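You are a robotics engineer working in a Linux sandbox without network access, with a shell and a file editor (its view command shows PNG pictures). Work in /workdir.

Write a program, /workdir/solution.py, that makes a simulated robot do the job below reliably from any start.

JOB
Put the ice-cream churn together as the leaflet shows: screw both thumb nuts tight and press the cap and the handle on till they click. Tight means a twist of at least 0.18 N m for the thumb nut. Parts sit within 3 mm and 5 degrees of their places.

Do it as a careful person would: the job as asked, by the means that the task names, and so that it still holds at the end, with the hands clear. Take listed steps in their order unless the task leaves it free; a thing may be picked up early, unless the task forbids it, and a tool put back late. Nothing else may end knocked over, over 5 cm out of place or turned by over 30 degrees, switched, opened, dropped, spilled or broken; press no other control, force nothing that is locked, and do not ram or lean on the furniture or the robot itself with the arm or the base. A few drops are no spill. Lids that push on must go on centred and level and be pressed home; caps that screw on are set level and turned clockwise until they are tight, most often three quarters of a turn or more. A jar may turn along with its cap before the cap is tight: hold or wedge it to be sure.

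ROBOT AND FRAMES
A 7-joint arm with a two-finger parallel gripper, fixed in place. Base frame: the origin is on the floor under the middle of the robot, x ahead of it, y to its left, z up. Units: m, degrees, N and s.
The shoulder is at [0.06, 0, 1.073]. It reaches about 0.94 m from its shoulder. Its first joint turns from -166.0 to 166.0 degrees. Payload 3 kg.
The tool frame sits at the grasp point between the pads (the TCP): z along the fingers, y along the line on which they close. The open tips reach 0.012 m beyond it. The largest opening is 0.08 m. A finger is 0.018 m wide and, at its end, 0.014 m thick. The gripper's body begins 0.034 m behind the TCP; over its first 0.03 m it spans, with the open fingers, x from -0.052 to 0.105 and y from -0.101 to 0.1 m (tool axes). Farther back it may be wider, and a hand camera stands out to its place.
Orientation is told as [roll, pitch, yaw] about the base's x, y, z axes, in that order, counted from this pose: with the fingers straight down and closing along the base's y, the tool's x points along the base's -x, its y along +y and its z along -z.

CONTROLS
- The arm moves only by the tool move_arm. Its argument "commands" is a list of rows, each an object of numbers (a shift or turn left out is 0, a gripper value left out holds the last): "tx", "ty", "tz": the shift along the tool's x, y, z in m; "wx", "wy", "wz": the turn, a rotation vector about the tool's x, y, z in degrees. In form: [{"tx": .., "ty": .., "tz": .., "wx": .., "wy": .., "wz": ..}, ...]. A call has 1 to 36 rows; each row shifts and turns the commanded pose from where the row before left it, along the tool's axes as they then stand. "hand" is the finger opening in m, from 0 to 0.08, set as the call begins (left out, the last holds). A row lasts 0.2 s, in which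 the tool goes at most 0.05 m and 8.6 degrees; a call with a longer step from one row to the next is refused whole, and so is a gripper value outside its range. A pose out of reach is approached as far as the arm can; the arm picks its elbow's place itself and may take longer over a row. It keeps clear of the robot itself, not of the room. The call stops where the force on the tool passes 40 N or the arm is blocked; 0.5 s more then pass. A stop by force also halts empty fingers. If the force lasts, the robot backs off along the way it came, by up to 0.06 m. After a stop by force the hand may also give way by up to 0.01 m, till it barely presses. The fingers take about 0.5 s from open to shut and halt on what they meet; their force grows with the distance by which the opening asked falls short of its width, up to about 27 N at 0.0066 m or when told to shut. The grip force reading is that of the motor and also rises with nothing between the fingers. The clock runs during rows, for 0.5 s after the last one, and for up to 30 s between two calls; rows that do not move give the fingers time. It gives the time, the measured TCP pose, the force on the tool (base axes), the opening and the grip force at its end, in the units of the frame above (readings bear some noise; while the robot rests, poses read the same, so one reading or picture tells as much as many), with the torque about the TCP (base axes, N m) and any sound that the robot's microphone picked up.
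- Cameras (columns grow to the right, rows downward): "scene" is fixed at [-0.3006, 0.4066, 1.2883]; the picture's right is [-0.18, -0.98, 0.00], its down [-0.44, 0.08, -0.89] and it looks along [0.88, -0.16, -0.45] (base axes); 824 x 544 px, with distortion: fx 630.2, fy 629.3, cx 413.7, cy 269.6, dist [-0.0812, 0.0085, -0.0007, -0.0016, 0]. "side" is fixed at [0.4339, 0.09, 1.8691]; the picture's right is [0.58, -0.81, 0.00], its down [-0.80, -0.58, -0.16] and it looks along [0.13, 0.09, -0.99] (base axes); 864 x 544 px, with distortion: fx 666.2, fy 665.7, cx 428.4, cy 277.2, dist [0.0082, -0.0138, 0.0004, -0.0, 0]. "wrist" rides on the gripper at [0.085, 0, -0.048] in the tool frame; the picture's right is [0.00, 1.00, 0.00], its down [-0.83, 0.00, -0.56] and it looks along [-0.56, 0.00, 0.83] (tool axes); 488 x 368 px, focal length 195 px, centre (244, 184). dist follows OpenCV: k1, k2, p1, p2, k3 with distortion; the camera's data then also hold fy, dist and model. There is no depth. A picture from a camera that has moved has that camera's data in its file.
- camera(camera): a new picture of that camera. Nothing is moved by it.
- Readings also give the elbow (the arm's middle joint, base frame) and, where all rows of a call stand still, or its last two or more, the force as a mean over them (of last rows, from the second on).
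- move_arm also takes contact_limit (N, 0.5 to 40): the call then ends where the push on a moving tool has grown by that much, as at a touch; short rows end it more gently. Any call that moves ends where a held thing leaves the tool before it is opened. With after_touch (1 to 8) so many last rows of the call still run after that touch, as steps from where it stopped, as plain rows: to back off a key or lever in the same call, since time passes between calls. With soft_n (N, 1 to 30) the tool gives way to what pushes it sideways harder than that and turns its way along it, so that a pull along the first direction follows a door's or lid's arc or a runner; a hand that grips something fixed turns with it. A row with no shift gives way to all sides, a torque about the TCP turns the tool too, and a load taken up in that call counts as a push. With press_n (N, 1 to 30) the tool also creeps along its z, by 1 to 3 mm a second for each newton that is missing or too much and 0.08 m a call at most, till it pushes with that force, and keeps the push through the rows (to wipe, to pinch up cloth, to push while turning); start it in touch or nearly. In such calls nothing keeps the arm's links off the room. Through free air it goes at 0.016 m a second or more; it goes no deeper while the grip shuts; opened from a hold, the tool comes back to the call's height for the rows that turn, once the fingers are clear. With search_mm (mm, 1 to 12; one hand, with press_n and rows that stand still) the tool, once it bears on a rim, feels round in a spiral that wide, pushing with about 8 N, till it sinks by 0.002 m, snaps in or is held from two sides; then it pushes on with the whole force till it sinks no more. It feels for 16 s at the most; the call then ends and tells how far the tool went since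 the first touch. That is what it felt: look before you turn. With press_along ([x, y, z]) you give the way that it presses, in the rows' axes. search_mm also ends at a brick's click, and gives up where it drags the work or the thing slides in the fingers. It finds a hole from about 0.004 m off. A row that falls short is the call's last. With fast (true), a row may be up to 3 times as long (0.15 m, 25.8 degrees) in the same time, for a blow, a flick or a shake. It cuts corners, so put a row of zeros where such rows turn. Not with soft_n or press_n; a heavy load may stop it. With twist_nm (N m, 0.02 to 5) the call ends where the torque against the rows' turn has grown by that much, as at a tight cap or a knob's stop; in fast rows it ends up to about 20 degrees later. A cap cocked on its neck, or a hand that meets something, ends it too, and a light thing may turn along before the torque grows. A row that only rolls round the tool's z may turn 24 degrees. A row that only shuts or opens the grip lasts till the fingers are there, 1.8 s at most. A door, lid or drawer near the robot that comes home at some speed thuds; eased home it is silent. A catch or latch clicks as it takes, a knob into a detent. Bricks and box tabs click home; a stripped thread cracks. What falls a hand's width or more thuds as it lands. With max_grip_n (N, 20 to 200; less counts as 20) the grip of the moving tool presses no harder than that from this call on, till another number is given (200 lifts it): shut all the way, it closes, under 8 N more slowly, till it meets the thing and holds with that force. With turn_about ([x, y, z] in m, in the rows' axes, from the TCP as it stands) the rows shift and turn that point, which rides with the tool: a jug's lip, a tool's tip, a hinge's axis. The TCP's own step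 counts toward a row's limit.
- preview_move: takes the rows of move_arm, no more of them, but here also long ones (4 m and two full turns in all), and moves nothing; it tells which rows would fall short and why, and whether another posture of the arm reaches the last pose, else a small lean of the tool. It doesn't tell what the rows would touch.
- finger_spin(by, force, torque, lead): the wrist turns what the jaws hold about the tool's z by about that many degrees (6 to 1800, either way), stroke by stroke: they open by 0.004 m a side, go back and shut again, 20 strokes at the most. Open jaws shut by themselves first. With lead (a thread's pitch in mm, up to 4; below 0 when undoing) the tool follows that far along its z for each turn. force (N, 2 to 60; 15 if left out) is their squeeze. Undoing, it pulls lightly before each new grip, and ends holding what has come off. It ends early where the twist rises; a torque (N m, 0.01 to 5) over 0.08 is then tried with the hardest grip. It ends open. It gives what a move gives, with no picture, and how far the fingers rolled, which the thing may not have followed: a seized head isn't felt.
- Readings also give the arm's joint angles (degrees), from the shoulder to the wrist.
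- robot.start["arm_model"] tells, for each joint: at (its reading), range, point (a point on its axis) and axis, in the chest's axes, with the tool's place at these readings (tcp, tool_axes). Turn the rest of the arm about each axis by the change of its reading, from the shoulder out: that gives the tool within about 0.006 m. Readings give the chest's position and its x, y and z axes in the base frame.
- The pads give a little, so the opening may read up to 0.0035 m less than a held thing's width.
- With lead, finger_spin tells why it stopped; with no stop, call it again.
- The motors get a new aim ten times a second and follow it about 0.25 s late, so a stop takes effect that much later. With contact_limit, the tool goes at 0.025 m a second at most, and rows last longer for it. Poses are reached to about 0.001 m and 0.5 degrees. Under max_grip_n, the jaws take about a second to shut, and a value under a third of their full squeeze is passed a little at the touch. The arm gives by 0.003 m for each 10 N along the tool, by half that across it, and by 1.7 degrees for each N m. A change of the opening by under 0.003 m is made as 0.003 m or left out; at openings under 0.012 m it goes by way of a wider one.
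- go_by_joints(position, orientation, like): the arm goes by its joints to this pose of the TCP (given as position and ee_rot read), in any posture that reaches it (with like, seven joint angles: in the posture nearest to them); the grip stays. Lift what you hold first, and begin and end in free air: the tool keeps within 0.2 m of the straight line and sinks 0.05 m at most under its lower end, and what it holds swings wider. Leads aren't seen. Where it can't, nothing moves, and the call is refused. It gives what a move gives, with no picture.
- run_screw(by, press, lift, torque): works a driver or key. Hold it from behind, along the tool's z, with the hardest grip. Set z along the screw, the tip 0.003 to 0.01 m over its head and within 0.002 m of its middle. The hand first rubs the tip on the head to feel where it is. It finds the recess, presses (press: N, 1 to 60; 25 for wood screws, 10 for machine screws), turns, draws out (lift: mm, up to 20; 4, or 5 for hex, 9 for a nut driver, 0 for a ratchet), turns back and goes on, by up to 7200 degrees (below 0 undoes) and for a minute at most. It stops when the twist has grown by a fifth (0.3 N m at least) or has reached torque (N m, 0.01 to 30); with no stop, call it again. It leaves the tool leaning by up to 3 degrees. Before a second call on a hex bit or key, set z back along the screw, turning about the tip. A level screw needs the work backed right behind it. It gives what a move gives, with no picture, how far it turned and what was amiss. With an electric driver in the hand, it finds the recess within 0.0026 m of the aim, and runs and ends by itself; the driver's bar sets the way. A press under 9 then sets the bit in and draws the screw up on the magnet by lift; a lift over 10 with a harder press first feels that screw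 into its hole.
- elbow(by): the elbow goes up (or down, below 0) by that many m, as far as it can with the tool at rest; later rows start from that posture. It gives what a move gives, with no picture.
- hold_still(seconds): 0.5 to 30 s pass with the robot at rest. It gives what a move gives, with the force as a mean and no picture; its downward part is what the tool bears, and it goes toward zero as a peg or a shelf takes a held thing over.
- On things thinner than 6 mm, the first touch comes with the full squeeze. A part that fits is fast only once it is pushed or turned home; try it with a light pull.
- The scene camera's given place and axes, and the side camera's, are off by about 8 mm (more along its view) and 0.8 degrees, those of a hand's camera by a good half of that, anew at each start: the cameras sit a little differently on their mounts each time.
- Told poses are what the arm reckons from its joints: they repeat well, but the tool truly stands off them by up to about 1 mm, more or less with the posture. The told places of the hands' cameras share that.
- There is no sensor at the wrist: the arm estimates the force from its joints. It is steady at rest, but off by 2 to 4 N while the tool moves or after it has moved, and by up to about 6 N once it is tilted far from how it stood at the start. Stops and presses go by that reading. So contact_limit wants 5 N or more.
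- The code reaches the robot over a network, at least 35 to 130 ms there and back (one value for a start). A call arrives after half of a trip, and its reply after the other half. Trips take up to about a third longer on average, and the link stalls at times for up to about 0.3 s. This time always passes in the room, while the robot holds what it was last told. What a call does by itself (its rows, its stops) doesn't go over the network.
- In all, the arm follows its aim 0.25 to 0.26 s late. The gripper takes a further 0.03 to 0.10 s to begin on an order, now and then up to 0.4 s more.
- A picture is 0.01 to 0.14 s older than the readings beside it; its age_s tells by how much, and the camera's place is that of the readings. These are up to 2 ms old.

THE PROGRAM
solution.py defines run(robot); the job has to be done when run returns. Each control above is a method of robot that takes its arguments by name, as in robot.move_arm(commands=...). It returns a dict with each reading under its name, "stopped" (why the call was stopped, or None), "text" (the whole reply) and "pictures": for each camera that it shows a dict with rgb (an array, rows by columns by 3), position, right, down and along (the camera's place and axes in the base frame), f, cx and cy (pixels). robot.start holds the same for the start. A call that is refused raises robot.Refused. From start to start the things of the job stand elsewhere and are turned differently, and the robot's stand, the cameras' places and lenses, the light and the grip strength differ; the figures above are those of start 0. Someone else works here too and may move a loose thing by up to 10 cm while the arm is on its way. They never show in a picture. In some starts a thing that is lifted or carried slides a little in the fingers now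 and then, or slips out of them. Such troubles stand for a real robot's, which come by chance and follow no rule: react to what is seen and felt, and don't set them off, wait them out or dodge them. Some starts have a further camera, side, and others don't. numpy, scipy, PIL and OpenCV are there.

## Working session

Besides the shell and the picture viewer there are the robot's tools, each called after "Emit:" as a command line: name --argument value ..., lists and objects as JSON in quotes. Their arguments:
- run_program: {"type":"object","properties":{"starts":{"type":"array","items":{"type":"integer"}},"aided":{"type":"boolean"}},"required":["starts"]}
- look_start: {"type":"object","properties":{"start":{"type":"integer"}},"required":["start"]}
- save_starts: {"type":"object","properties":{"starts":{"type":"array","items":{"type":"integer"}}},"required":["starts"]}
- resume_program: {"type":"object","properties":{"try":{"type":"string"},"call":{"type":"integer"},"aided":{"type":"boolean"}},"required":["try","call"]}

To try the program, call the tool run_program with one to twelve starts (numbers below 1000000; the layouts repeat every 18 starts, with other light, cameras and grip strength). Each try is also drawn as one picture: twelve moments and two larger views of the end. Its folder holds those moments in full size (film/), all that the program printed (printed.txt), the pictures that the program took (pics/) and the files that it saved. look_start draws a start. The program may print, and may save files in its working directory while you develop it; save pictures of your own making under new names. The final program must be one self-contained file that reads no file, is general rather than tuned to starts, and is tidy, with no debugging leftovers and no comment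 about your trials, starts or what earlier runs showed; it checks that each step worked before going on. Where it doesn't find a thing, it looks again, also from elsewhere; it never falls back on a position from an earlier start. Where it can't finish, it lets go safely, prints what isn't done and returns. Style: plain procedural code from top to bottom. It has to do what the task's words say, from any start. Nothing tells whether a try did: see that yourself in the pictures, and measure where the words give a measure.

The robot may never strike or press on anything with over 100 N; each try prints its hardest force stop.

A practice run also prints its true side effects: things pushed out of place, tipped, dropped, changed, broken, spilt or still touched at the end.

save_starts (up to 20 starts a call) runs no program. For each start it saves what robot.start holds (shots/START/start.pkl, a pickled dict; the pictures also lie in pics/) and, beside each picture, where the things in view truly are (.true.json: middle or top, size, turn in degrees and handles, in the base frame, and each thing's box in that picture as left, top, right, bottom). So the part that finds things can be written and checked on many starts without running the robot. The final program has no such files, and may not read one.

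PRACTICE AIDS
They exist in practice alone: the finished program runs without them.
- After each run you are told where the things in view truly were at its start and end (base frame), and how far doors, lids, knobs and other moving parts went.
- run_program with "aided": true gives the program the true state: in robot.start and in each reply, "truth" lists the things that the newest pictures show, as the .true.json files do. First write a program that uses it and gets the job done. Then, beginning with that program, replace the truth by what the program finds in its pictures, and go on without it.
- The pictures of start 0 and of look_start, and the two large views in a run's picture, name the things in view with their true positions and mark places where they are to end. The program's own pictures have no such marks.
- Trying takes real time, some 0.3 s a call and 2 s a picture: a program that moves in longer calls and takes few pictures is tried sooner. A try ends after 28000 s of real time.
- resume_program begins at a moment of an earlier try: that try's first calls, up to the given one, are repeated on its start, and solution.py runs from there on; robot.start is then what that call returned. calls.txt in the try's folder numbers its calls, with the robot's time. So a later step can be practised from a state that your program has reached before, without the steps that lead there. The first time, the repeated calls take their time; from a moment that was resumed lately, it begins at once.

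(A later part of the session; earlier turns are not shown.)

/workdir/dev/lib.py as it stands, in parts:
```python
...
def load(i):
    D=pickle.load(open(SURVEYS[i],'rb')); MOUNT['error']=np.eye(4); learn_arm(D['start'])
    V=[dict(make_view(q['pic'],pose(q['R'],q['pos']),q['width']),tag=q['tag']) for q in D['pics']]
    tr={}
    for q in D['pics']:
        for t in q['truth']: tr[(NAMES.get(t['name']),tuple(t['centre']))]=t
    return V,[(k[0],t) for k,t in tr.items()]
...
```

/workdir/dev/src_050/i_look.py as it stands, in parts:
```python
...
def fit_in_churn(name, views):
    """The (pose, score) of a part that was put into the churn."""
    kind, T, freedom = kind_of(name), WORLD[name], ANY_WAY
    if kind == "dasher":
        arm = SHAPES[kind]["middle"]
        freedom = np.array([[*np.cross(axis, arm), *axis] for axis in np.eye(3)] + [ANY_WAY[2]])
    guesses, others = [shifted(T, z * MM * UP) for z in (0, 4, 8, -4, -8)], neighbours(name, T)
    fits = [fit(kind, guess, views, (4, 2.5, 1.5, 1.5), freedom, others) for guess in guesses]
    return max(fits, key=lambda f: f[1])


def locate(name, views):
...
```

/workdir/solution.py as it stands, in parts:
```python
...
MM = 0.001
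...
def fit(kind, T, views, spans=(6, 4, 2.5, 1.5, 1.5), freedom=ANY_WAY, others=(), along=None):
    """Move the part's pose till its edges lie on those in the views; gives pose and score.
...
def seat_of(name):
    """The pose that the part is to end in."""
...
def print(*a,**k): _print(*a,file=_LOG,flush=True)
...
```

```bash
cd /workdir; python3 - <<'E'
p='src/i_look.py'; s=open(p).read()
old='''    """The (pose, score) of a part that was put into the churn."""'''
new='''    """The (pose, score) of a part that was put into the churn; it can't lie under its seat."""'''
assert old in s; s=s.replace(old,new)
old='''    fits = [fit(kind, guess, views, (4, 2.5, 1.5, 1.5), freedom, others) for guess in guesses]
    return max(fits, key=lambda f: f[1])
'''
new='''    fits = [fit(kind, guess, views, (4, 2.5, 1.5, 1.5), freedom, others) for guess in guesses]
    lowest = seat_of(name)[2, 3] - 3 * MM
    return max([(T, score * (T[2, 3] > lowest)) for T, score in fits], key=lambda f: f[1])
'''
assert old in s; s=s.replace(old,new); open(p,'w').write(s)
E
./build.sh; awk 'length>100' solution.py; grep -nE "log\(|save\(|#D|traceback|truth|open\(" solution.py; python3 -m pyflakes solution.py 2>&1 | head; python3 - <<'E'
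import ast,re
s=open('/workdir/solution.py').read(); t=ast.parse(s)
names=[n.name for n in t.body if isinstance(n,(ast.FunctionDef,ast.ClassDef))]+[x.id for n in t.body if isinstance(n,ast.Assign) for tt in n.targets for x in ast.walk(tt) if isinstance(x,ast.Name)]
print('unused',[n for n in names if len(re.findall(r'\b%s\b'%n,s))<2]); print(len(s.splitlines()),'lines')
E
cp solution.py dev/release_051.py; rm -rf dev/src_051; cp -r src dev/src_051
```

```text
195:    r, g, b = cv2.split(np.log(cv2.GaussianBlur(np.float32(picture["rgb"]), (0, 0), 0.6) + 8))
python3.13: No module named pyflakes
unused ['run']
2191 lines
```

Emit:
run_program --starts '[126,127,128,129,130,131]'

```text
start 126: the program ran to its end; ended at 1483 s after 699 calls; force stops 0; side effects: none; picture: runs/051_start126/film.png
truly, at the start (base frame, m): churn tub middle [0.593, 0.269, 0.829], turned -52.0 degrees; churn can middle [0.465, 0.113, 0.796], turned 50.0 degrees; churn dasher middle [0.359, 0.503, 0.843], turned -47.0 degrees; can lid middle [0.272, 0.351, 0.764], turned 12.0 degrees; churn bridge middle [0.82, 0.071, 0.756], turned 141.0 degrees; white bush middle [0.804, -0.008, 0.76], turned -49.0 degrees; red crank middle [0.749, -0.145, 0.758], turned 33.0 degrees; thumb nut middle [0.687, 0.058, 0.758], turned -90.0 degrees; thumb nut middle [0.673, 0.121, 0.758], turned -165.0 degrees; shaft cap middle [0.88, 0.11, 0.748], turned -40.0 degrees; crank handle middle [0.668, 0.005, 0.762], turned -34.0 degrees
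truly, at the end (base frame, m): churn tub middle [0.592, 0.268, 0.829], turned -52.0 degrees; churn can middle [0.592, 0.269, 0.81], turned 37.0 degrees; churn dasher middle [0.592, 0.269, 0.851], turned -50.0 degrees; can lid middle [0.593, 0.269, 0.872], turned -21.0 degrees; churn bridge middle [0.593, 0.269, 0.898], turned 128.0 degrees; white bush middle [0.593, 0.269, 0.904], turned 1.0 degrees; red crank middle [0.612, 0.245, 0.929], turned -50.0 degrees; thumb nut middle [0.532, 0.345, 0.912], turned -84.0 degrees; thumb nut middle [0.653, 0.192, 0.912], turned -178.0 degrees; shaft cap middle [0.593, 0.268, 0.943], turned -30.0 degrees; crank handle middle [0.633, 0.221, 0.944], turned -63.0 degrees; leaflet middle [0.812, 0.478, 0.873], turned -43.0 degrees; crank board middle [0.735, 0.025, 0.75], turned -49.0 degrees; dasher board middle [0.335, 0.419, 0.752], turned -47.0 degrees
The churn is put together.

start 127: the program ran to its end; ended at 1683 s after 779 calls; force stops 1, the hardest at 40 N; side effects: none; picture: runs/051_start127/film.png
truly, at the start (base frame, m): churn tub middle [0.581, 0.334, 0.829], turned -51.0 degrees; churn can middle [0.458, 0.203, 0.796], turned -146.0 degrees; churn dasher middle [0.372, 0.582, 0.843], turned -46.0 degrees; can lid middle [0.361, 0.432, 0.764], turned 32.0 degrees; churn bridge middle [0.906, 0.114, 0.756], turned -21.0 degrees; white bush middle [0.813, 0.071, 0.76], turned -45.0 degrees; red crank middle [0.701, 0.018, 0.765], turned -136.0 degrees; thumb nut middle [0.678, 0.217, 0.752], turned 15.0 degrees; thumb nut middle [0.513, 0.129, 0.748], turned 148.0 degrees; shaft cap middle [0.589, 0.145, 0.748], turned 162.0 degrees; crank handle middle [0.838, -0.045, 0.752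], turned -119.0 degrees; crank board middle [0.742, 0.099, 0.75], turned -45.0 degrees
truly, at the end (base frame, m): churn tub middle [0.513, 0.413, 0.829], turned -54.0 degrees; churn can middle [0.513, 0.414, 0.81], turned 170.0 degrees; churn dasher middle [0.512, 0.414, 0.851], turned -54.0 degrees; can lid middle [0.513, 0.413, 0.872], turned 12.0 degrees; churn bridge middle [0.513, 0.413, 0.898], turned -55.0 degrees; white bush middle [0.513, 0.413, 0.904], turned -19.0 degrees; red crank middle [0.53, 0.389, 0.929], turned -54.0 degrees; thumb nut middle [0.456, 0.493, 0.912], turned 1.0 degrees; thumb nut middle [0.57, 0.333, 0.912], turned 146.0 degrees; shaft cap middle [0.512, 0.413, 0.943], turned 170.0 degrees; crank handle middle [0.549, 0.362, 0.944], turned 127.0 degrees; dasher board middle [0.338, 0.507, 0.752], turned -44.0 degrees; leaflet middle [0.79, 0.573, 0.873], turned -42.0 degrees
handle: the hand was stopped: stopped in row 3: the force on the tool passed its limit at 40 N (the readings are from after the stop); the commanded pose is now the measured one; trying again
The churn is put together.

start 128: the program ran to its end; ended at 1446 s after 661 calls; force stops 0; side effects: none; picture: runs/051_start128/film.png
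truly, at the start (base frame, m): churn tub middle [0.559, 0.469, 0.829], turned -48.0 degrees; churn can middle [0.316, 0.39, 0.796], turned -143.0 degrees; churn dasher middle [0.337, 0.667, 0.843], turned -52.0 degrees; can lid middle [0.155, 0.609, 0.761], turned -8.0 degrees; churn bridge middle [0.774, 0.265, 0.756], turned -47.0 degrees; white bush middle [0.774, 0.17, 0.76], turned -47.0 degrees; red crank middle [0.655, 0.092, 0.765], turned -87.0 degrees; thumb nut middle [0.501, 0.228, 0.748], turned 28.0 degrees; thumb nut middle [0.55, 0.186, 0.758], turned -77.0 degrees; shaft cap middle [0.667, 0.281, 0.758], turned 61.0 degrees; crank handle middle [0.602, 0.161, 0.762], turned -119.0 degrees; dasher board middle [0.306, 0.585, 0.752], turned -52.0 degrees
truly, at the end (base frame, m): churn tub middle [0.558, 0.468, 0.829], turned -48.0 degrees; churn can middle [0.557, 0.469, 0.81], turned 169.0 degrees; churn dasher middle [0.557, 0.469, 0.851], turned -47.0 degrees; can lid middle [0.558, 0.469, 0.872], turned -3.0 degrees; churn bridge middle [0.558, 0.468, 0.898], turned -48.0 degrees; white bush middle [0.558, 0.468, 0.905], turned -17.0 degrees; red crank middle [0.578, 0.446, 0.929], turned -47.0 degrees; thumb nut middle [0.623, 0.395, 0.912], turned 29.0 degrees; thumb nut middle [0.492, 0.541, 0.912], turned -60.0 degrees; shaft cap middle [0.558, 0.468, 0.943], turned 78.0 degrees; crank handle middle [0.599, 0.422, 0.944], turned -39.0 degrees; leaflet middle [0.748, 0.667, 0.873], turned -30.0 degrees; crank board middle [0.705, 0.2, 0.75], turned -47.0 degrees; dasher board middle [0.306, 0.585, 0.752], turned -52.0 degrees
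bush: it is no longer where it was; trying again
The churn is put together.

start 129: the program ran to its end; ended at 1813 s after 947 calls; force stops 0; side effects: none; picture: runs/051_start129/film.png
truly, at the start (base frame, m): churn tub middle [0.607, 0.279, 0.829], turned -50.0 degrees; churn can middle [0.506, 0.15, 0.796], turned -133.0 degrees; churn dasher middle [0.394, 0.556, 0.843], turned -39.0 degrees; can lid middle [0.526, 0.541, 0.762], turned -33.0 degrees; churn bridge middle [0.793, 0.206, 0.756], turned -122.0 degrees; white bush middle [0.849, 0.035, 0.76], turned -45.0 degrees; red crank middle [0.82, 0.101, 0.765], turned 4.0 degrees; thumb nut middle [0.929, 0.153, 0.748], turned -167.0 degrees; thumb nut middle [0.83, -0.066, 0.753], turned 51.0 degrees; shaft cap middle [0.773, -0.098, 0.758], turned 55.0 degrees; crank handle middle [0.874, 0.173, 0.757], turned 13.0 degrees; crank board middle [0.778, 0.063, 0.75], turned -45.0 degrees
truly, at the end (base frame, m): churn tub middle [0.607, 0.279, 0.829], turned -50.0 degrees; churn can middle [0.606, 0.279, 0.81], turned -62.0 degrees; churn dasher middle [0.606, 0.279, 0.851], turned -50.0 degrees; can lid middle [0.606, 0.279, 0.872], turned -157.0 degrees; churn bridge middle [0.606, 0.278, 0.898], turned -51.0 degrees; white bush middle [0.849, 0.035, 0.76], turned -45.0 degrees; red crank middle [0.82, 0.101, 0.765], turned 4.0 degrees; thumb nut middle [0.669, 0.203, 0.919], turned 83.0 degrees; thumb nut middle [0.83, -0.066, 0.753], turned 51.0 degrees; shaft cap middle [0.773, -0.098, 0.758], turned 55.0 degrees; crank handle middle [0.39, 0.42, 0.772], turned 85.0 degrees; crank board middle [0.778, 0.063, 0.75], turned -45.0 degrees; leaflet middle [0.849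, 0.515, 0.873], turned -36.0 degrees
nut 1: it slipped out of the fingers; trying again
nut 1: the hand was stopped: stopped in row 4: the held thing left the tool; the commanded pose is now the measured one; trying again
Stopped: the nut 1 could not be fitted. Not done: nut 1, nut 2, bush, crank, cap, handle.

start 130: the program ran to its end; ended at 1772 s after 876 calls; force stops 0; side effects: none; picture: runs/051_start130/film.png
truly, at the start (base frame, m): churn tub middle [0.478, 0.341, 0.829], turned -51.0 degrees; churn can middle [0.215, 0.418, 0.806], turned 109.0 degrees; churn dasher middle [0.224, 0.587, 0.843], turned -40.0 degrees; can lid middle [0.043, 0.519, 0.761], turned 49.0 degrees; churn bridge middle [0.689, 0.192, 0.756], turned -60.0 degrees; white bush middle [0.672, 0.071, 0.76], turned -45.0 degrees; red crank middle [0.272, 0.274, 0.755], turned 135.0 degrees; thumb nut middle [0.462, 0.144, 0.75], turned 83.0 degrees; thumb nut middle [0.4, 0.051, 0.748], turned -72.0 degrees; shaft cap middle [0.516, -0.069, 0.75], turned -55.0 degrees; crank handle middle [0.47, 0.007, 0.752], turned -169.0 degrees; dasher board middle [0.21, 0.501, 0.752], turned -40.0 degrees
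truly, at the end (base frame, m): churn tub middle [0.477, 0.34, 0.829], turned -51.0 degrees; churn can middle [0.476, 0.341, 0.81], turned 33.0 degrees; churn dasher middle [0.477, 0.34, 0.851], turned -50.0 degrees; can lid middle [0.477, 0.34, 0.872], turned 120.0 degrees; churn bridge middle [0.477, 0.341, 0.898], turned -51.0 degrees; white bush middle [0.477, 0.34, 0.904], turned 0.0 degrees; red crank middle [0.497, 0.316, 0.929], turned -50.0 degrees; thumb nut middle [0.538, 0.263, 0.912], turned 58.0 degrees; thumb nut middle [0.416, 0.417, 0.912], turned -60.0 degrees; shaft cap middle [0.478, 0.339, 0.943], turned 126.0 degrees; crank handle middle [0.517, 0.291, 0.944], turned 43.0 degrees; leaflet middle [0.7, 0.547, 0.873], turned -43.0 degrees; crank board middle [0.601, 0.099, 0.75], turned -45.0 degrees; dasher board middle [0.21, 0.501, 0.752], turned -40.0 degrees
nut 2: it slipped out of the fingers; trying again
handle: it did not go home; trying again
The churn is put together.

start 131: the program ran to its end; ended at 1484 s after 695 calls; force stops 0; side effects: none; picture: runs/051_start131/film.png
truly, at the start (base frame, m): churn tub middle [0.541, 0.334, 0.829], turned -46.0 degrees; churn can middle [0.308, 0.402, 0.806], turned -42.0 degrees; churn dasher middle [0.289, 0.591, 0.843], turned -38.0 degrees; can lid middle [0.143, 0.501, 0.763], turned -122.0 degrees; churn bridge middle [0.739, 0.166, 0.756], turned -45.0 degrees; white bush middle [0.742, 0.071, 0.76], turned -45.0 degrees; red crank middle [0.631, -0.003, 0.765], turned 139.0 degrees; thumb nut middle [0.724, -0.033, 0.75], turned -56.0 degrees; thumb nut middle [0.607, 0.09, 0.758], turned 138.0 degrees; shaft cap middle [0.491, 0.066, 0.748],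 turned 165.0 degrees; crank handle middle [0.827, 0.149, 0.756], turned 17.0 degrees; crank board middle [0.672, 0.099, 0.75], turned -45.0 degrees
truly, at the end (base frame, m): churn tub middle [0.541, 0.334, 0.829], turned -46.0 degrees; churn can middle [0.54, 0.335, 0.81], turned -23.0 degrees; churn dasher middle [0.541, 0.335, 0.851], turned -44.0 degrees; can lid middle [0.541, 0.335, 0.872], turned -120.0 degrees; churn bridge middle [0.542, 0.334, 0.898], turned -46.0 degrees; white bush middle [0.542, 0.334, 0.904], turned -24.0 degrees; red crank middle [0.564, 0.314, 0.929], turned -44.0 degrees; thumb nut middle [0.472, 0.404, 0.912], turned -19.0 degrees; thumb nut middle [0.609, 0.264, 0.912], turned 125.0 degrees; shaft cap middle [0.543, 0.334, 0.943], turned -121.0 degrees; crank handle middle [0.588, 0.291, 0.944], turned -35.0 degrees; crank board middle [0.672, 0.099, 0.75], turned -45.0 degrees; leaflet middle [0.742, 0.558, 0.873], turned -37.0 degrees
The churn is put together.
```

```bash
cd /workdir; ls runs/051_start129 | head; head -5 runs/051_start129/calls.txt; grep -vE "camera|hold_still" runs/051_start129/calls.txt | awk '$1>=270' | cut -c1-170 | grep -nE "hand|spin|stopped|left" | head -120
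```

```text
calls.txt
film
film.png
pics
printed.txt
solution.py
1 1.4 s move_arm
2 3.0 s go_by_joints
3 4.1 s hold_still
4 4.1 s camera
5 9.5 s move_arm
```

View /workdir/runs/051_start129/film.png

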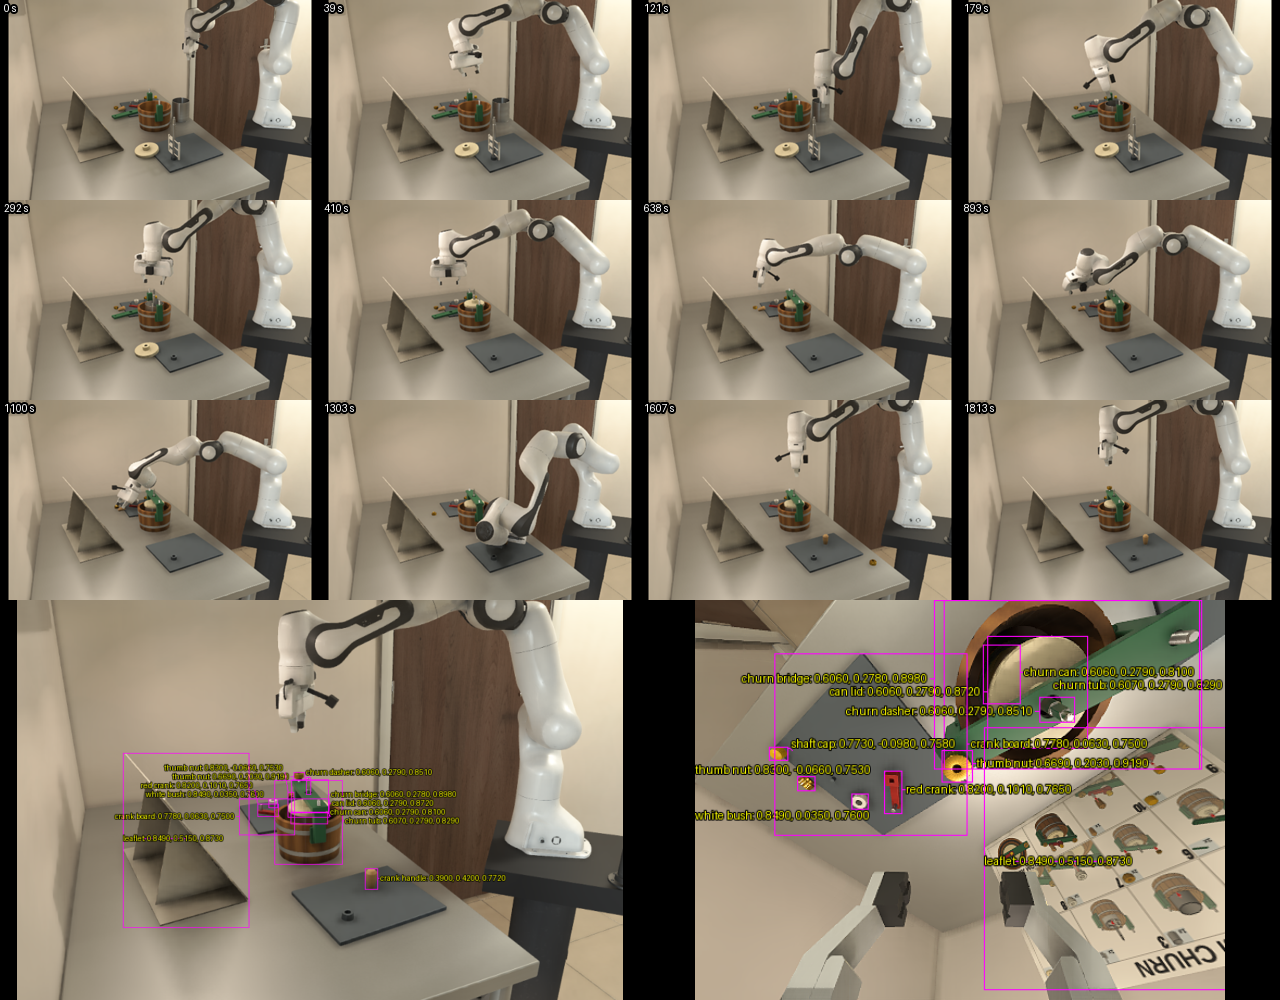

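```bash
cd /workdir; cat dev/rp.py dev/rel.py; ls runs/051_start129/pics | wc -l; ls runs/051_start129/pics | tail -3
```

```text
"""rp.py RUNDIR first last [scale] : a release run's wrist pictures"""
import glob,json,os,cv2,sys,numpy as np
d=glob.glob('/workdir/runs/'+sys.argv[1])[0]; lo,hi=int(sys.argv[2]),int(sys.argv[3]); k=float(sys.argv[4]) if len(sys.argv)>4 else 0.5
out=[]; W=int(1600/(488*k))
for f in sorted(glob.glob(d+'/pics/*_wrist.json'),key=lambda f:int(os.path.basename(f).split('_')[0])):
    n=int(os.path.basename(f).split('_')[0])
    if lo<=n<=hi:
        im=cv2.resize(cv2.imread(f[:-4]+'png'),None,fx=k,fy=k,interpolation=cv2.INTER_AREA); cv2.putText(im,str(n),(2,16),0,0.55,(0,0,255),2); out.append(im)
while len(out)%W: out.append(out[0]*0)
cv2.imwrite('/workdir/v/t.png',np.vstack([np.hstack(out[i:i+W]) for i in range(0,len(out),W)]))
"""rel.py RUNDIR x y z [half_px] [first last] : crops of a release run's wrist pictures round a point"""
import sys,glob,json,os,numpy as np,cv2
d=glob.glob('/workdir/runs/'+sys.argv[1])[0]; P=np.array(list(map(float,sys.argv[2:5]))); half=float(sys.argv[5])
lo,hi=(int(sys.argv[6]),int(sys.argv[7])) if len(sys.argv)>7 else (0,10**6)
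mx=int(sys.argv[8]) if len(sys.argv)>8 else 48
T={int(l.split()[0]):float(l.split()[1]) for l in open(d+'/calls.txt')}
out=[]
for f in sorted(glob.glob(d+'/pics/*_wrist.json'),key=lambda f:int(os.path.basename(f).split('_')[0])):
    n=int(os.path.basename(f).split('_')[0])
    if not lo<=n<=hi: continue
    j=json.load(open(f)); R=np.c_[j['right'],j['down'],j['along']]; l=(P-j['position'])@R
    if l[2]<0.03: continue
    u=l[:2]/l[2]*j['f']+[j['cx'],j['cy']]
    if not(10<u[0]<478 and 10<u[1]<330): continue
    im=cv2.imread(f[:-4]+'png')
    # rectified to the table plane
    K=np.array([[j['f'],0,j['cx']],[0,j['f'],j['cy']],[0,0,1]]); s=2*half/160
    H=K@R.T@np.c_[[0,-s,0],[-s,0,0],P+[half,half,0]-j['position']]
    c=cv2.warpPerspective(im,H,(160,160),flags=cv2.INTER_CUBIC|cv2.WARP_INVERSE_MAP)
    cv2.putText(c,'%d %.0fs'%(n,T.get(n,0)),(2,12),0,0.42,(0,0,255),1); out.append(c)
if len(out)>mx: out=[out[i] for i in np.linspace(0,len(out)-1,mx).astype(int)]
while len(out)%8: out.append(out[0]*0)
cv2.imwrite('/workdir/v/t.png',np.vstack([np.hstack(out[i:i+8]) for i in range(0,len(out),8)]))
400
988_wrist.png
995_wrist.json
995_wrist.png
```

```bash
cd /workdir; python3 - <<'E'
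import json,glob,os,numpy as np
d='runs/051_start129'
T={int(l.split()[0]):float(l.split()[1]) for l in open(d+'/calls.txt')}
fs=sorted(glob.glob(d+'/pics/*_wrist.json'),key=lambda f:int(os.path.basename(f).split('_')[0]))
print(json.load(open(fs[5])).keys(), len(fs), len(T))
for f in fs[50:]:
    j=json.load(open(f)); n=int(os.path.basename(f).split('_')[0])
    R=np.c_[j['right'],j['down'],j['along']]
    # tool frame
    C=np.array([[0,1,0],[-.83,0,-.56],[-.56,0,.83]]).T
    Rt=R@C.T; tcp=j['position']-Rt@[.085,0,-.048]
    print(n,T.get(n),tcp.round(3),'lean %.0f'%np.degrees(np.arccos(np.clip(-Rt[2,2],-1,1))),end=' | ')
E
sed -n 280,300p runs/051_start129/calls.txt
```

```text
dict_keys(['position', 'right', 'down', 'along', 'f', 'cx', 'cy', 'age_s']) 198 946
276 535.2 [0.626 0.246 1.039] lean 15 | 280 542.2 [0.574 0.259 1.038] lean 15 | 285 559.0 [0.606 0.279 1.044] lean 0 | 290 566.7 [0.889 0.153 0.894] lean 15 | 294 576.3 [0.892 0.153 0.893] lean 15 | 298 591.6 [0.895 0.134 0.893] lean 15 | 312 612.9 [0.887 0.152 0.845] lean 15 | 316 620.0 [0.889 0.152 0.845] lean 15 | 321 634.9 [0.891 0.138 0.844] lean 15 | 325 638.5 [0.607 0.278 1.02 ] lean 0 | 329 645.1 [0.658 0.279 1.013] lean 15 | 334 653.1 [0.583 0.322 1.014] lean 15 | 347 685.4 [0.891 0.112 0.82 ] lean 45 | 351 691.1 [0.886 0.175 0.894] lean 15 | 355 695.5 [0.888 0.174 0.894] lean 15 | 358 701.5 [0.898 0.153 0.894] lean 14 | 362 712.0 [0.896 0.153 0.893] lean 15 | 367 718.8 [0.901 0.134 0.893] lean 15 | 371 725.9 [0.607 0.278 1.02 ] lean 0 | 375 732.7 [0.658 0.279 1.014] lean 15 | 379 739.6 [0.582 0.323 1.012] lean 15 | 393 773.9 [0.89  0.109 0.82 ] lean 45 | 397 779.0 [0.886 0.17  0.893] lean 15 | 401 785.9 [0.888 0.17  0.894] lean 14 | 406 789.6 [0.878 0.184 0.878] lean 30 | 410 799.3 [0.902 0.147 0.893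] lean 15 | 414 806.4 [0.904 0.147 0.894] lean 14 | 418 815.6 [0.608 0.279 1.02 ] lean 0 | 422 826.7 [0.564 0.254 1.013] lean 15 | 426 833.5 [0.582 0.323 1.013] lean 15 | 441 869.0 [0.901 0.127 0.894] lean 15 | 445 876.1 [0.899 0.126 0.893] lean 15 | 449 882.3 [0.905 0.107 0.893] lean 15 | 454 894.7 [0.899 0.153 0.893] lean 15 | 458 902.6 [0.901 0.153 0.894] lean 14 | 462 907.2 [0.904 0.091 0.819] lean 45 | 466 913.2 [0.607 0.279 1.02 ] lean 0 | 470 921.5 [0.583 0.235 1.013] lean 15 | 474 926.5 [0.563 0.304 1.013] lean 15 | 488 963.2 [0.899 0.146 0.844] lean 15 | 492 970.1 [0.9   0.145 0.845] lean 14 | 496 973.7 [0.891 0.124 0.892] lean 15 | 501 991.2 [0.88 0.19 0.88] lean 30 | 505 995.8 [0.909 0.09  0.821] lean 45 | 509 1002.2 [0.887 0.153 0.961] lean 15 | 513 1009.3 [0.607 0.279 1.019] lean 0 | 517 1013.8 [0.651 0.304 1.013] lean 15 | 521 1023.0 [0.633 0.235 1.012] lean 15 | 535 1051.5 [0.9   0.15  0.844] lean 14 | 539 1058.9 [0.898 0.15  0.843] lean 15 | 543 1065.6 [0.89  0.129 0.892] lean 15 | 547 1072.6 [0.884 0.181 0.88 ] lean 30 | 552 1078.6 [0.896 0.051 0.856] lean 44 | 556 1095.0 [0.891 0.143 0.962] lean 15 | 560 1100.7 [0.607 0.279 1.02 ] lean 0 | 564 1112.6 [0.651 0.253 1.013] lean 15 | 568 1119.8 [0.651 0.304 1.012] lean 15 | 581 1145.3 [0.9   0.094 0.818] lean 44 | 585 1154.9 [0.895 0.157 0.891] lean 15 | 589 1165.6 [0.897 0.157 0.892] lean 14 | 593 1176.9 [0.609 0.278 1.019] lean 0 | 597 1181.5 [0.564 0.254 1.012] lean 15 | 601 1185.9 [0.582 0.322 1.013] lean 15 | 616 1203.3 [0.894 0.144 0.813] lean 14 | 621 1218.5 [0.892 0.144 0.812] lean 15 | 625 1225.5 [0.893 0.136 0.812] lean 15 | 629 1235.2 [0.607 0.279 1.02 ] lean 0 | 633 1249.4 [0.657 0.279 1.013] lean 15 | 637 1253.9 [0.581 0.322 1.014] lean 15 | 660 1303.3 [0.879 0.212 0.802] lean 30 | 664 1308.3 [0.866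 0.237 0.847] lean 15 | 668 1314.3 [0.87  0.225 0.846] lean 15 | 672 1321.2 [0.606 0.278 1.02 ] lean 0 | 676 1329.0 [0.658 0.279 1.012] lean 15 | 681 1348.0 [0.582 0.322 1.013] lean 15 | 685 1352.8 [0.859 0.182 0.823] lean 15 | 689 1360.6 [0.858 0.163 0.822] lean 15 | 693 1367.3 [0.86  0.182 0.823] lean 14 | 698 1377.7 [0.856 0.165 0.817] lean 7 | 705 1390.8 [0.862 0.168 0.807] lean 7 | 711 1397.9 [0.389 0.424 0.818] lean 60 | 721 1413.2 [0.875 0.227 0.807] lean 15 | 725 1416.2 [0.874 0.235 0.809] lean 15 | 729 1424.7 [0.855 0.255 0.895] lean 15 | 733 1429.0 [0.607 0.279 1.019] lean 0 | 737 1432.0 [0.657 0.28  1.013] lean 15 | 741 1436.5 [0.608 0.228 1.013] lean 15 | 746 1441.5 [0.873 0.203 0.796] lean 42 | 754 1451.3 [0.888 0.233 0.799] lean 42 | 765 1495.0 [0.204 0.523 0.792] lean 25 | 771 1509.7 [ 0.706 -0.03   1.052] lean 4 | 774 1511.8 [0.745 0.082 1.052] lean 4 | 777 1518.7 [0.515 0.202 1.072] lean 9 | 780 1527.4 [0.323 0.433 1.053] lean 4 | 783 1534.9 [0.439 0.45  1.053] lean 4 | 786 1540.5 [0.502 0.311 1.012] lean 22 | 789 1545.9 [0.591 0.267 1.032] lean 0 | 792 1549.6 [0.652 0.225 1.012] lean 25 | 795 1554.8 [0.591 0.266 1.032] lean 0 | 798 1559.4 [0.591 0.266 1.032] lean 0 | 801 1563.5 [0.619 0.169 1.012] lean 22 | 804 1567.0 [0.592 0.266 1.032] lean 0 | 808 1572.8 [0.563 0.332 1.012] lean 24 | 811 1578.3 [0.592 0.265 1.033] lean 0 | 814 1580.9 [0.592 0.267 1.033] lean 0 | 818 1585.0 [0.173 0.493 0.809] lean 0 | 822 1587.9 [0.173 0.492 0.809] lean 0 | 826 1593.7 [0.171 0.492 0.808] lean 0 | 830 1597.7 [0.606 0.279 1.019] lean 0 | 834 1600.1 [0.657 0.279 1.013] lean 15 | 839 1606.9 [0.581 0.322 1.013] lean 15 | 844 1641.9 [0.14  0.52  0.791] lean 50 | 855 1663.3 [ 0.706 -0.03   1.052] lean 4 | 858 1669.5 [0.744 0.082 1.052] lean 4 | 861 1671.4 [0.514 0.202 1.072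] lean 10 | 864 1680.9 [0.322 0.433 1.052] lean 4 | 867 1688.2 [0.439 0.45  1.052] lean 4 | 870 1693.6 [0.502 0.311 1.012] lean 22 | 873 1699.0 [0.591 0.267 1.032] lean 0 | 876 1703.0 [0.652 0.225 1.012] lean 25 | 879 1708.1 [0.591 0.266 1.032] lean 0 | 882 1710.8 [0.591 0.266 1.032] lean 0 | 885 1719.1 [0.618 0.17  1.012] lean 22 | 888 1723.0 [0.592 0.265 1.032] lean 0 | 891 1726.2 [0.562 0.333 1.012] lean 25 | 894 1730.0 [0.592 0.265 1.032] lean 0 | 897 1734.0 [0.593 0.266 1.033] lean 0 | 903 1744.4 [0.169 0.489 0.81 ] lean 0 | 907 1749.2 [0.169 0.487 0.809] lean 0 | 911 1753.9 [0.168 0.489 0.809] lean 0 | 915 1761.6 [0.607 0.278 1.02 ] lean 0 | 919 1768.7 [0.659 0.278 1.012] lean 15 | 923 1774.4 [0.582 0.322 1.012] lean 15 | 930 1786.5 [0.147 0.525 0.791] lean 50 | 937 1797.2 [0.167 0.493 0.799] lean 50 | 942 1805.7 [0.206 0.517 0.793] lean 20 | 951 None [0.199 0.517 0.817] lean 0 | 955 None [0.198 0.516 0.817] lean 0 | 959 None [0.197 0.518 0.817] lean 0 | 962 None [0.221 0.508 0.809] lean 0 | 966 None [0.221 0.507 0.81 ] lean 0 | 970 None [0.223 0.508 0.81 ] lean 0 | 974 None [0.608 0.278 1.02 ] lean 0 | 978 None [0.563 0.253 1.012] lean 15 | 982 None [0.583 0.323 1.013] lean 15 | 988 None [0.223 0.509 0.809] lean 0 | 995 None [0.222 0.508 0.799] lean 0 | 1000 None [0.669 0.203 0.949] lean 0 | 280 542.2 s camera
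281 546.4 s go_by_joints
282 547.1 s move_arm
283 548.2 s hold_still
284 548.3 s camera
285 559.0 s go_by_joints
286 559.8 s move_arm
287 560.8 s hold_still
288 560.8 s camera
289 566.0 s go_by_joints
290 566.7 s move_arm
291 567.8 s hold_still
292 567.8 s camera
293 575.6 s go_by_joints
294 576.3 s move_arm
295 577.4 s hold_still
296 577.4 s camera
297 589.2 s move_arm
298 591.6 s go_by_joints
299 592.8 s move_arm
300 598.5 s move_arm
```

```bash
cd /workdir; python3 dev/rel.py 051_start129 0.90 0.16 0.75 0.07 285 760 48; sed -n 296,345p runs/051_start129/calls.txt | tr '\n' ';'
```

```text
296 577.4 s camera;297 589.2 s move_arm;298 591.6 s go_by_joints;299 592.8 s move_arm;300 598.5 s move_arm;301 600.4 s move_arm;302 601.5 s move_arm;303 602.7 s move_arm;304 605.2 s move_arm;305 606.0 s move_arm;306 607.4 s move_arm;307 608.5 s hold_still;308 608.5 s camera;309 611.1 s go_by_joints;310 611.8 s move_arm;311 612.9 s hold_still;312 612.9 s camera;313 618.2 s go_by_joints;314 618.9 s move_arm;315 620.0 s hold_still;316 620.0 s camera;317 627.9 s move_arm;318 629.0 s hold_still;319 629.0 s camera;320 634.1 s go_by_joints;321 634.9 s move_arm;322 635.9 s hold_still;323 636.0 s camera;324 637.7 s go_by_joints;325 638.5 s move_arm;326 639.5 s hold_still;327 639.6 s camera;328 644.3 s go_by_joints;329 645.1 s move_arm;330 646.1 s hold_still;331 646.2 s camera;332 651.3 s go_by_joints;333 652.0 s move_arm;334 653.1 s hold_still;335 653.1 s camera;336 660.9 s go_by_joints;337 661.6 s move_arm;338 662.7 s hold_still;339 662.7 s camera;340 671.3 s move_arm;341 672.3 s move_arm;342 674.8 s go_by_joints;343 675.5 s move_arm;344 681.1 s move_arm;345 683.1 s move_arm;
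```

View /workdir/v/t.png

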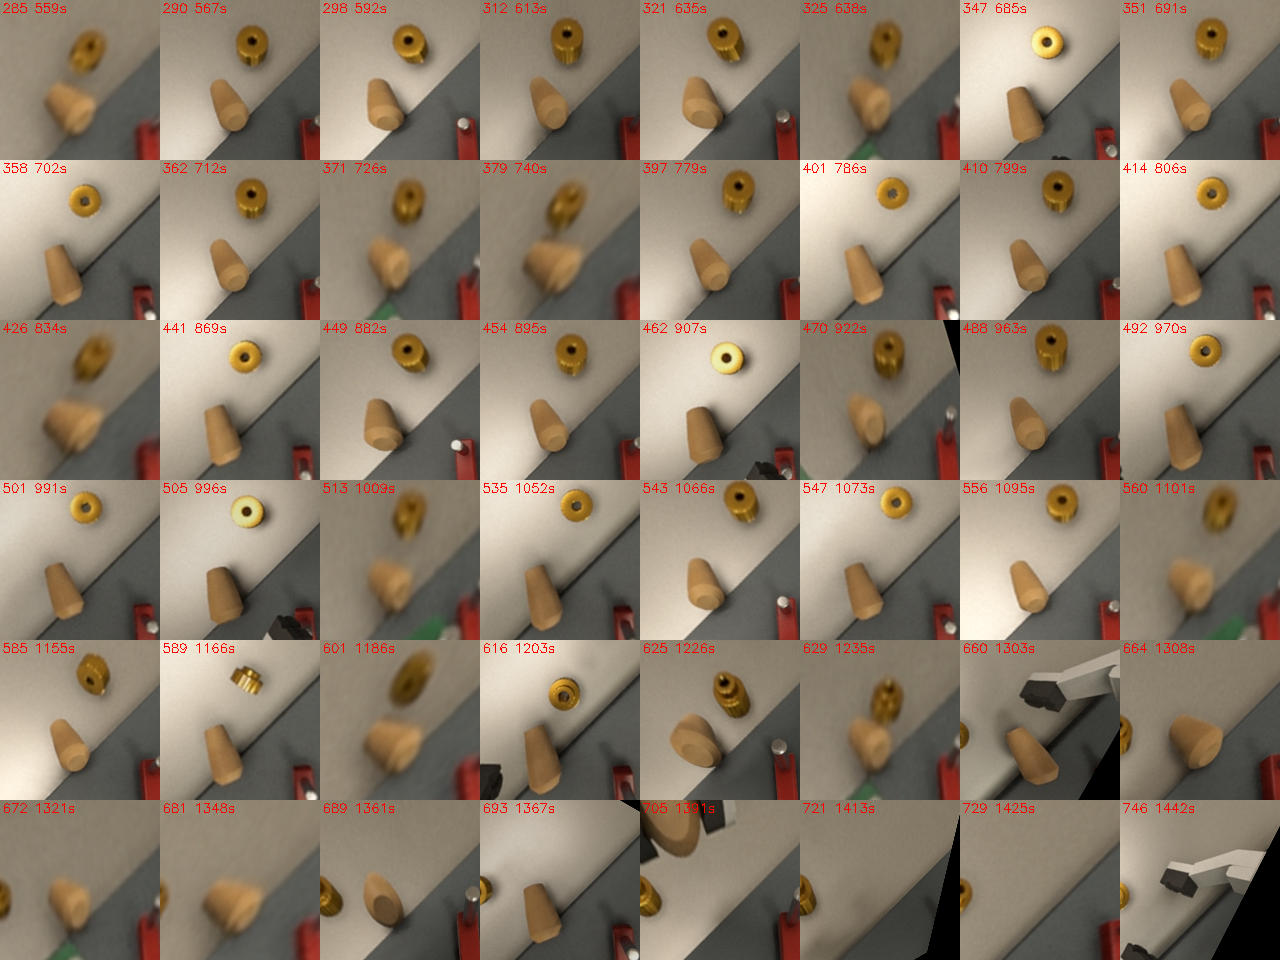

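```bash
cd /workdir; cat dev/t_near3.py | head -60; cat dev/base.py | head -40; awk '/saved bridge/,/saved nut 1/' runs/050_start201/log.txt | grep -vE "aloft|   ->|tub tub" | cut -c1-200 | head -70
```

```text
from t_near import *
if 'SLIDE' in os.environ:
    import lib; lib.SLIDE=float(os.environ['SLIDE'])
for a in sys.argv[1:]:
    name,seed=a.split(':'); seed=int(seed); tilt=setup(seed+1000*len(name),name); rel=apply(inv(WORLD['tub']),middle_of(name)); t0=time.time()
    print(a,'r%.0f a%.0f'%(norm(rel[:2])*1000,heading(rel)),M.chain(name)[1],'%.0fs'%(time.time()-t0),flush=True)
import numpy as np, cv2, pickle
from scipy.spatial.transform import Rotation as Rot
R0=np.diag([-1.,1.,-1.])
def rot_of(rpy): return Rot.from_euler('xyz',rpy,degrees=True).as_matrix()@R0
def rpy_of(R): return Rot.from_matrix(R@R0).as_euler('xyz',degrees=True)
S={}
def note(r):
    S['r']=r; S['p']=np.array(r['position']); S['R']=rot_of(r['ee_rot']); return r
def rows_to(p0,Ra,p,R,step=0.04,ang=8):
    rv=Rot.from_matrix(Ra.T@R).as_rotvec()
    n=int(max(1,np.ceil(np.linalg.norm(p-p0)/step),np.ceil(np.degrees(np.linalg.norm(rv))/ang)))
    rows=[]
    for i in range(n):
        Ri=Ra@Rot.from_rotvec(rv*i/n).as_matrix()
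        t=Ri.T@(p-p0)/n; w=np.degrees(rv)/n
        rows.append(dict(tx=t[0],ty=t[1],tz=t[2],wx=w[0],wy=w[1],wz=w[2]))
    return [{k:float(v) for k,v in r.items()} for r in rows]
def go(robot,p,R=None,step=0.04,ang=8,**kw):
    R=S['R'] if R is None else R
    rows=rows_to(S['p'],S['R'],np.array(p,float),R,step,ang)
    for i in range(0,len(rows),36):
        r=note(robot.move_arm(commands=rows[i:i+36],**kw))
        if r['stopped']: print('STOP',r['stopped']); break
    return r
def truth(r,name): return [t for t in r['truth'] if t['name']==name]
CAMP=np.array([0.085,0,-0.048])
saved bridge t= 479.4
[501 c209 p54] measured nut 1 0.55 [928.8 152.9 740.3] t0.7 h36 y-56.4 | err [-0.1 -0.1  0.3] true t0 y-167.0
[501 c209 p54]   off seat  nut 1 [ 260.   -50.7 -164.1] 0.73 -6.11
[501 c210 p54] restanding 
[525 c219 p57] measured handle 0.42 [892.1 181.6 749.5] t67.3 h-156 y-110.5 | err [-0.4  0.5  1. ] true t68 y13.0
[525 c220 p57] plan  handle aside [862.1 168.5 766. ] t172.7 h24 y-156.5 -> [388.4 421.4 750.1] t0.0 h0 y90.0
[533 c220 p58]   before  0.51 [-0.1  0.1  0. ]
[540 c220 p58]   shut  [ 0.2 -0.3 -0.5] F[1.9, 1.2, 1.8] w24.7  
[544 c220 p59]   in hand 0.33 slid 0.1 swung 0.0  w24.7 believed | err [-1.3  0.3  1.9] true t68 y18.0
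[552 c221 p60]   in hand 0.34 slid 4.4 swung 0.0  w24.7 believed | err [0.2 0.5 1.8] true t1 y88.0
[560 c221 p60]   lowered  0 [-0.   0.1  1.5] F[1.4, -0.4, -1.4] w24.7 stopped in row 32: the force on the tool changed by as much as was ask 
[589 c224 p63] measured nut 1 0.54 [928.4 152.6 740.6] t1.5 h52 y-23.3 | err [-0.5 -0.3  0.6] true t0 y-167.0
[613 c227 p66]   off seat  nut 1 [ 259.9  -51.1 -163.7] 1.48 27.12
[613 c228 p66] restanding 
[636 c234 p69] measured crank 0.45 [790.4  99.1 750.7] t0.3 h21 y4.3 | err [-0.2  0.3  0.4] true t0 y4.0
[636 c235 p69] plan  crank aside [851.3 103.7 775.4] t179.7 h-159 y-175.7 -> [203.8 489.4 740.3] t0.0 h0 y90.0
[647 c235 p70]   before  0.61 [-0.1 -0.1  0. ]
[654 c235 p70]   shut  [-0.1 -0.1 -0. ] F[2.8, 0.7, 1.3] w8.4  
[658 c236 p71]   in hand 0.44 slid -0.9 swung -1.1  w8.4 believed | err [-0.5  0.1  0.4] true t0 y4.0
[663 c237 p71] FORCED DROP  crank ('travel', 0.3592378504001534) [653.5 362.2 878.2] t0.4 h21 y34.9
[672 c237 p72]   carry:  it slipped out of the fingers F[0.0, 1.0, -0.2] w0.0  
nut 1: it slipped out of the fingers; trying again
[672 c237 p72] TROUBLE  F[0.0, 1.0, -0.2] w0.0  
[733 c292 p87] find again crank 0.37 [0.37, 0.21] [737.8 339.7 739.7] t2.3 h62 y139.6 | err [-0.4  1.2 -0.8] true t0 y140.0
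[784 c295 p90] measured crank 0.38 [737.9 339.6 740.8] t0.1 h-162 y140.0 | err [-0.7  0.5  0.6] true t0 y140.0
[784 c316 p90] searched crank 0.38 [737.9 339.6 740.8] t0.1 h-162 y139.9 | err [-0.7  0.5  0.6] true t0 y140.0
[826 c317 p93] measured nut 1 0.52 [928.4 152.5 740.8] t0.9 h70 y-2.8 | err [-0.5 -0.4  0.8] true t0 y-167.0
[850 c321 p96]   off seat  nut 1 [ 259.9  -51.2 -163.5] 0.87 47.64
[850 c322 p96] plan  nut 1 9.20 [925.3 150.1 760.1] t135.8 h39 y40.3 -> [667.9 208.  930.5] t135.0 h-80 y-80.4 [-10.6   0.   16.6] goal tilt 0
[859 c322 p97]   before  0.68 [ 0.1 -0.3  0. ]
[866 c322 p97]   shut  [0.  0.1 0.7] F[-1.8, 3.7, -2.5] w27.4  
[871 c322 p98]   in hand 0.55 slid 0.6 swung 0.0  w27.4 believed | err [-1.   0.2  0.9] true t0 y-167.0
[871 c322 p98]   REFUSED joints  [ 10.   76.5  -2.2  46.   54.8  27.7 106.8] [ 30.7  28.1  -0.1  89.2 -41.5  84.3 -56.6]
[885 c322 p99]   in hand 0.41 slid 0.9 swung 0.0  w27.4 believed | err [-0.1  1.6  1. ] true t1 y73.0
[885 c322 p99]   hover tub  0.54 [-0.4  0.3  0. ] | err [-0.9  0.4 -0.1] true t0 y-50.0
[890 c322 p99]   lowered  0 [-0.2  0.5  1. ] F[2.1, 0.8, -2.4] w27.4 stopped in row 22: the force on the tool changed by as much as was ask 
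[913 c323 p102] measured nut 1 0.66 [668.3 203.1 912.3] t0.4 h40 y141.6 | err [-0.7  0.1  1.3] true t0 y74.0
[913 c323 p102]   off seat  nut 1 [ 0.  -0.3  8. ] 0.37 -167.76
[977 c323 p102]   spun  720.00 [ 0.3 -0.6 20.9] F[1.0, -0.4, -0.3] w41.8  ['fingers rolled: 720.0', 'strokes: 6']
[1031 c323 p102]   spun  720.00 [-0.  -1.1 19.1] F[1.6, 0.6, -2.5] w41.8  ['fingers rolled: 720.0', 'strokes: 6']
[1085 c323 p102]   spun  720.00 [ 0.3 -1.5 17.3] F[0.6, 1.1, -0.8] w41.8  ['fingers rolled: 720.0', 'strokes: 6']
[1097 c323 p102]   spun  11.00 [ 0.7 -1.3 17.3] F[0.3, -0.7, -0.8] w41.8 the twist at the wrist rose to the torque asked for ['fingers rol
[1112 c324 p105] measured nut 1 0.64 [668.3 201.7 904.7] t0.2 h14 y-46.1 | err [-0.6 -0.3  0.7] true t0 y51.0
[1112 c324 p105]   off seat  nut 1 [ 0.2 -0.3  0.3] 0.23 4.24
saved nut 1 t= 1112.3
```

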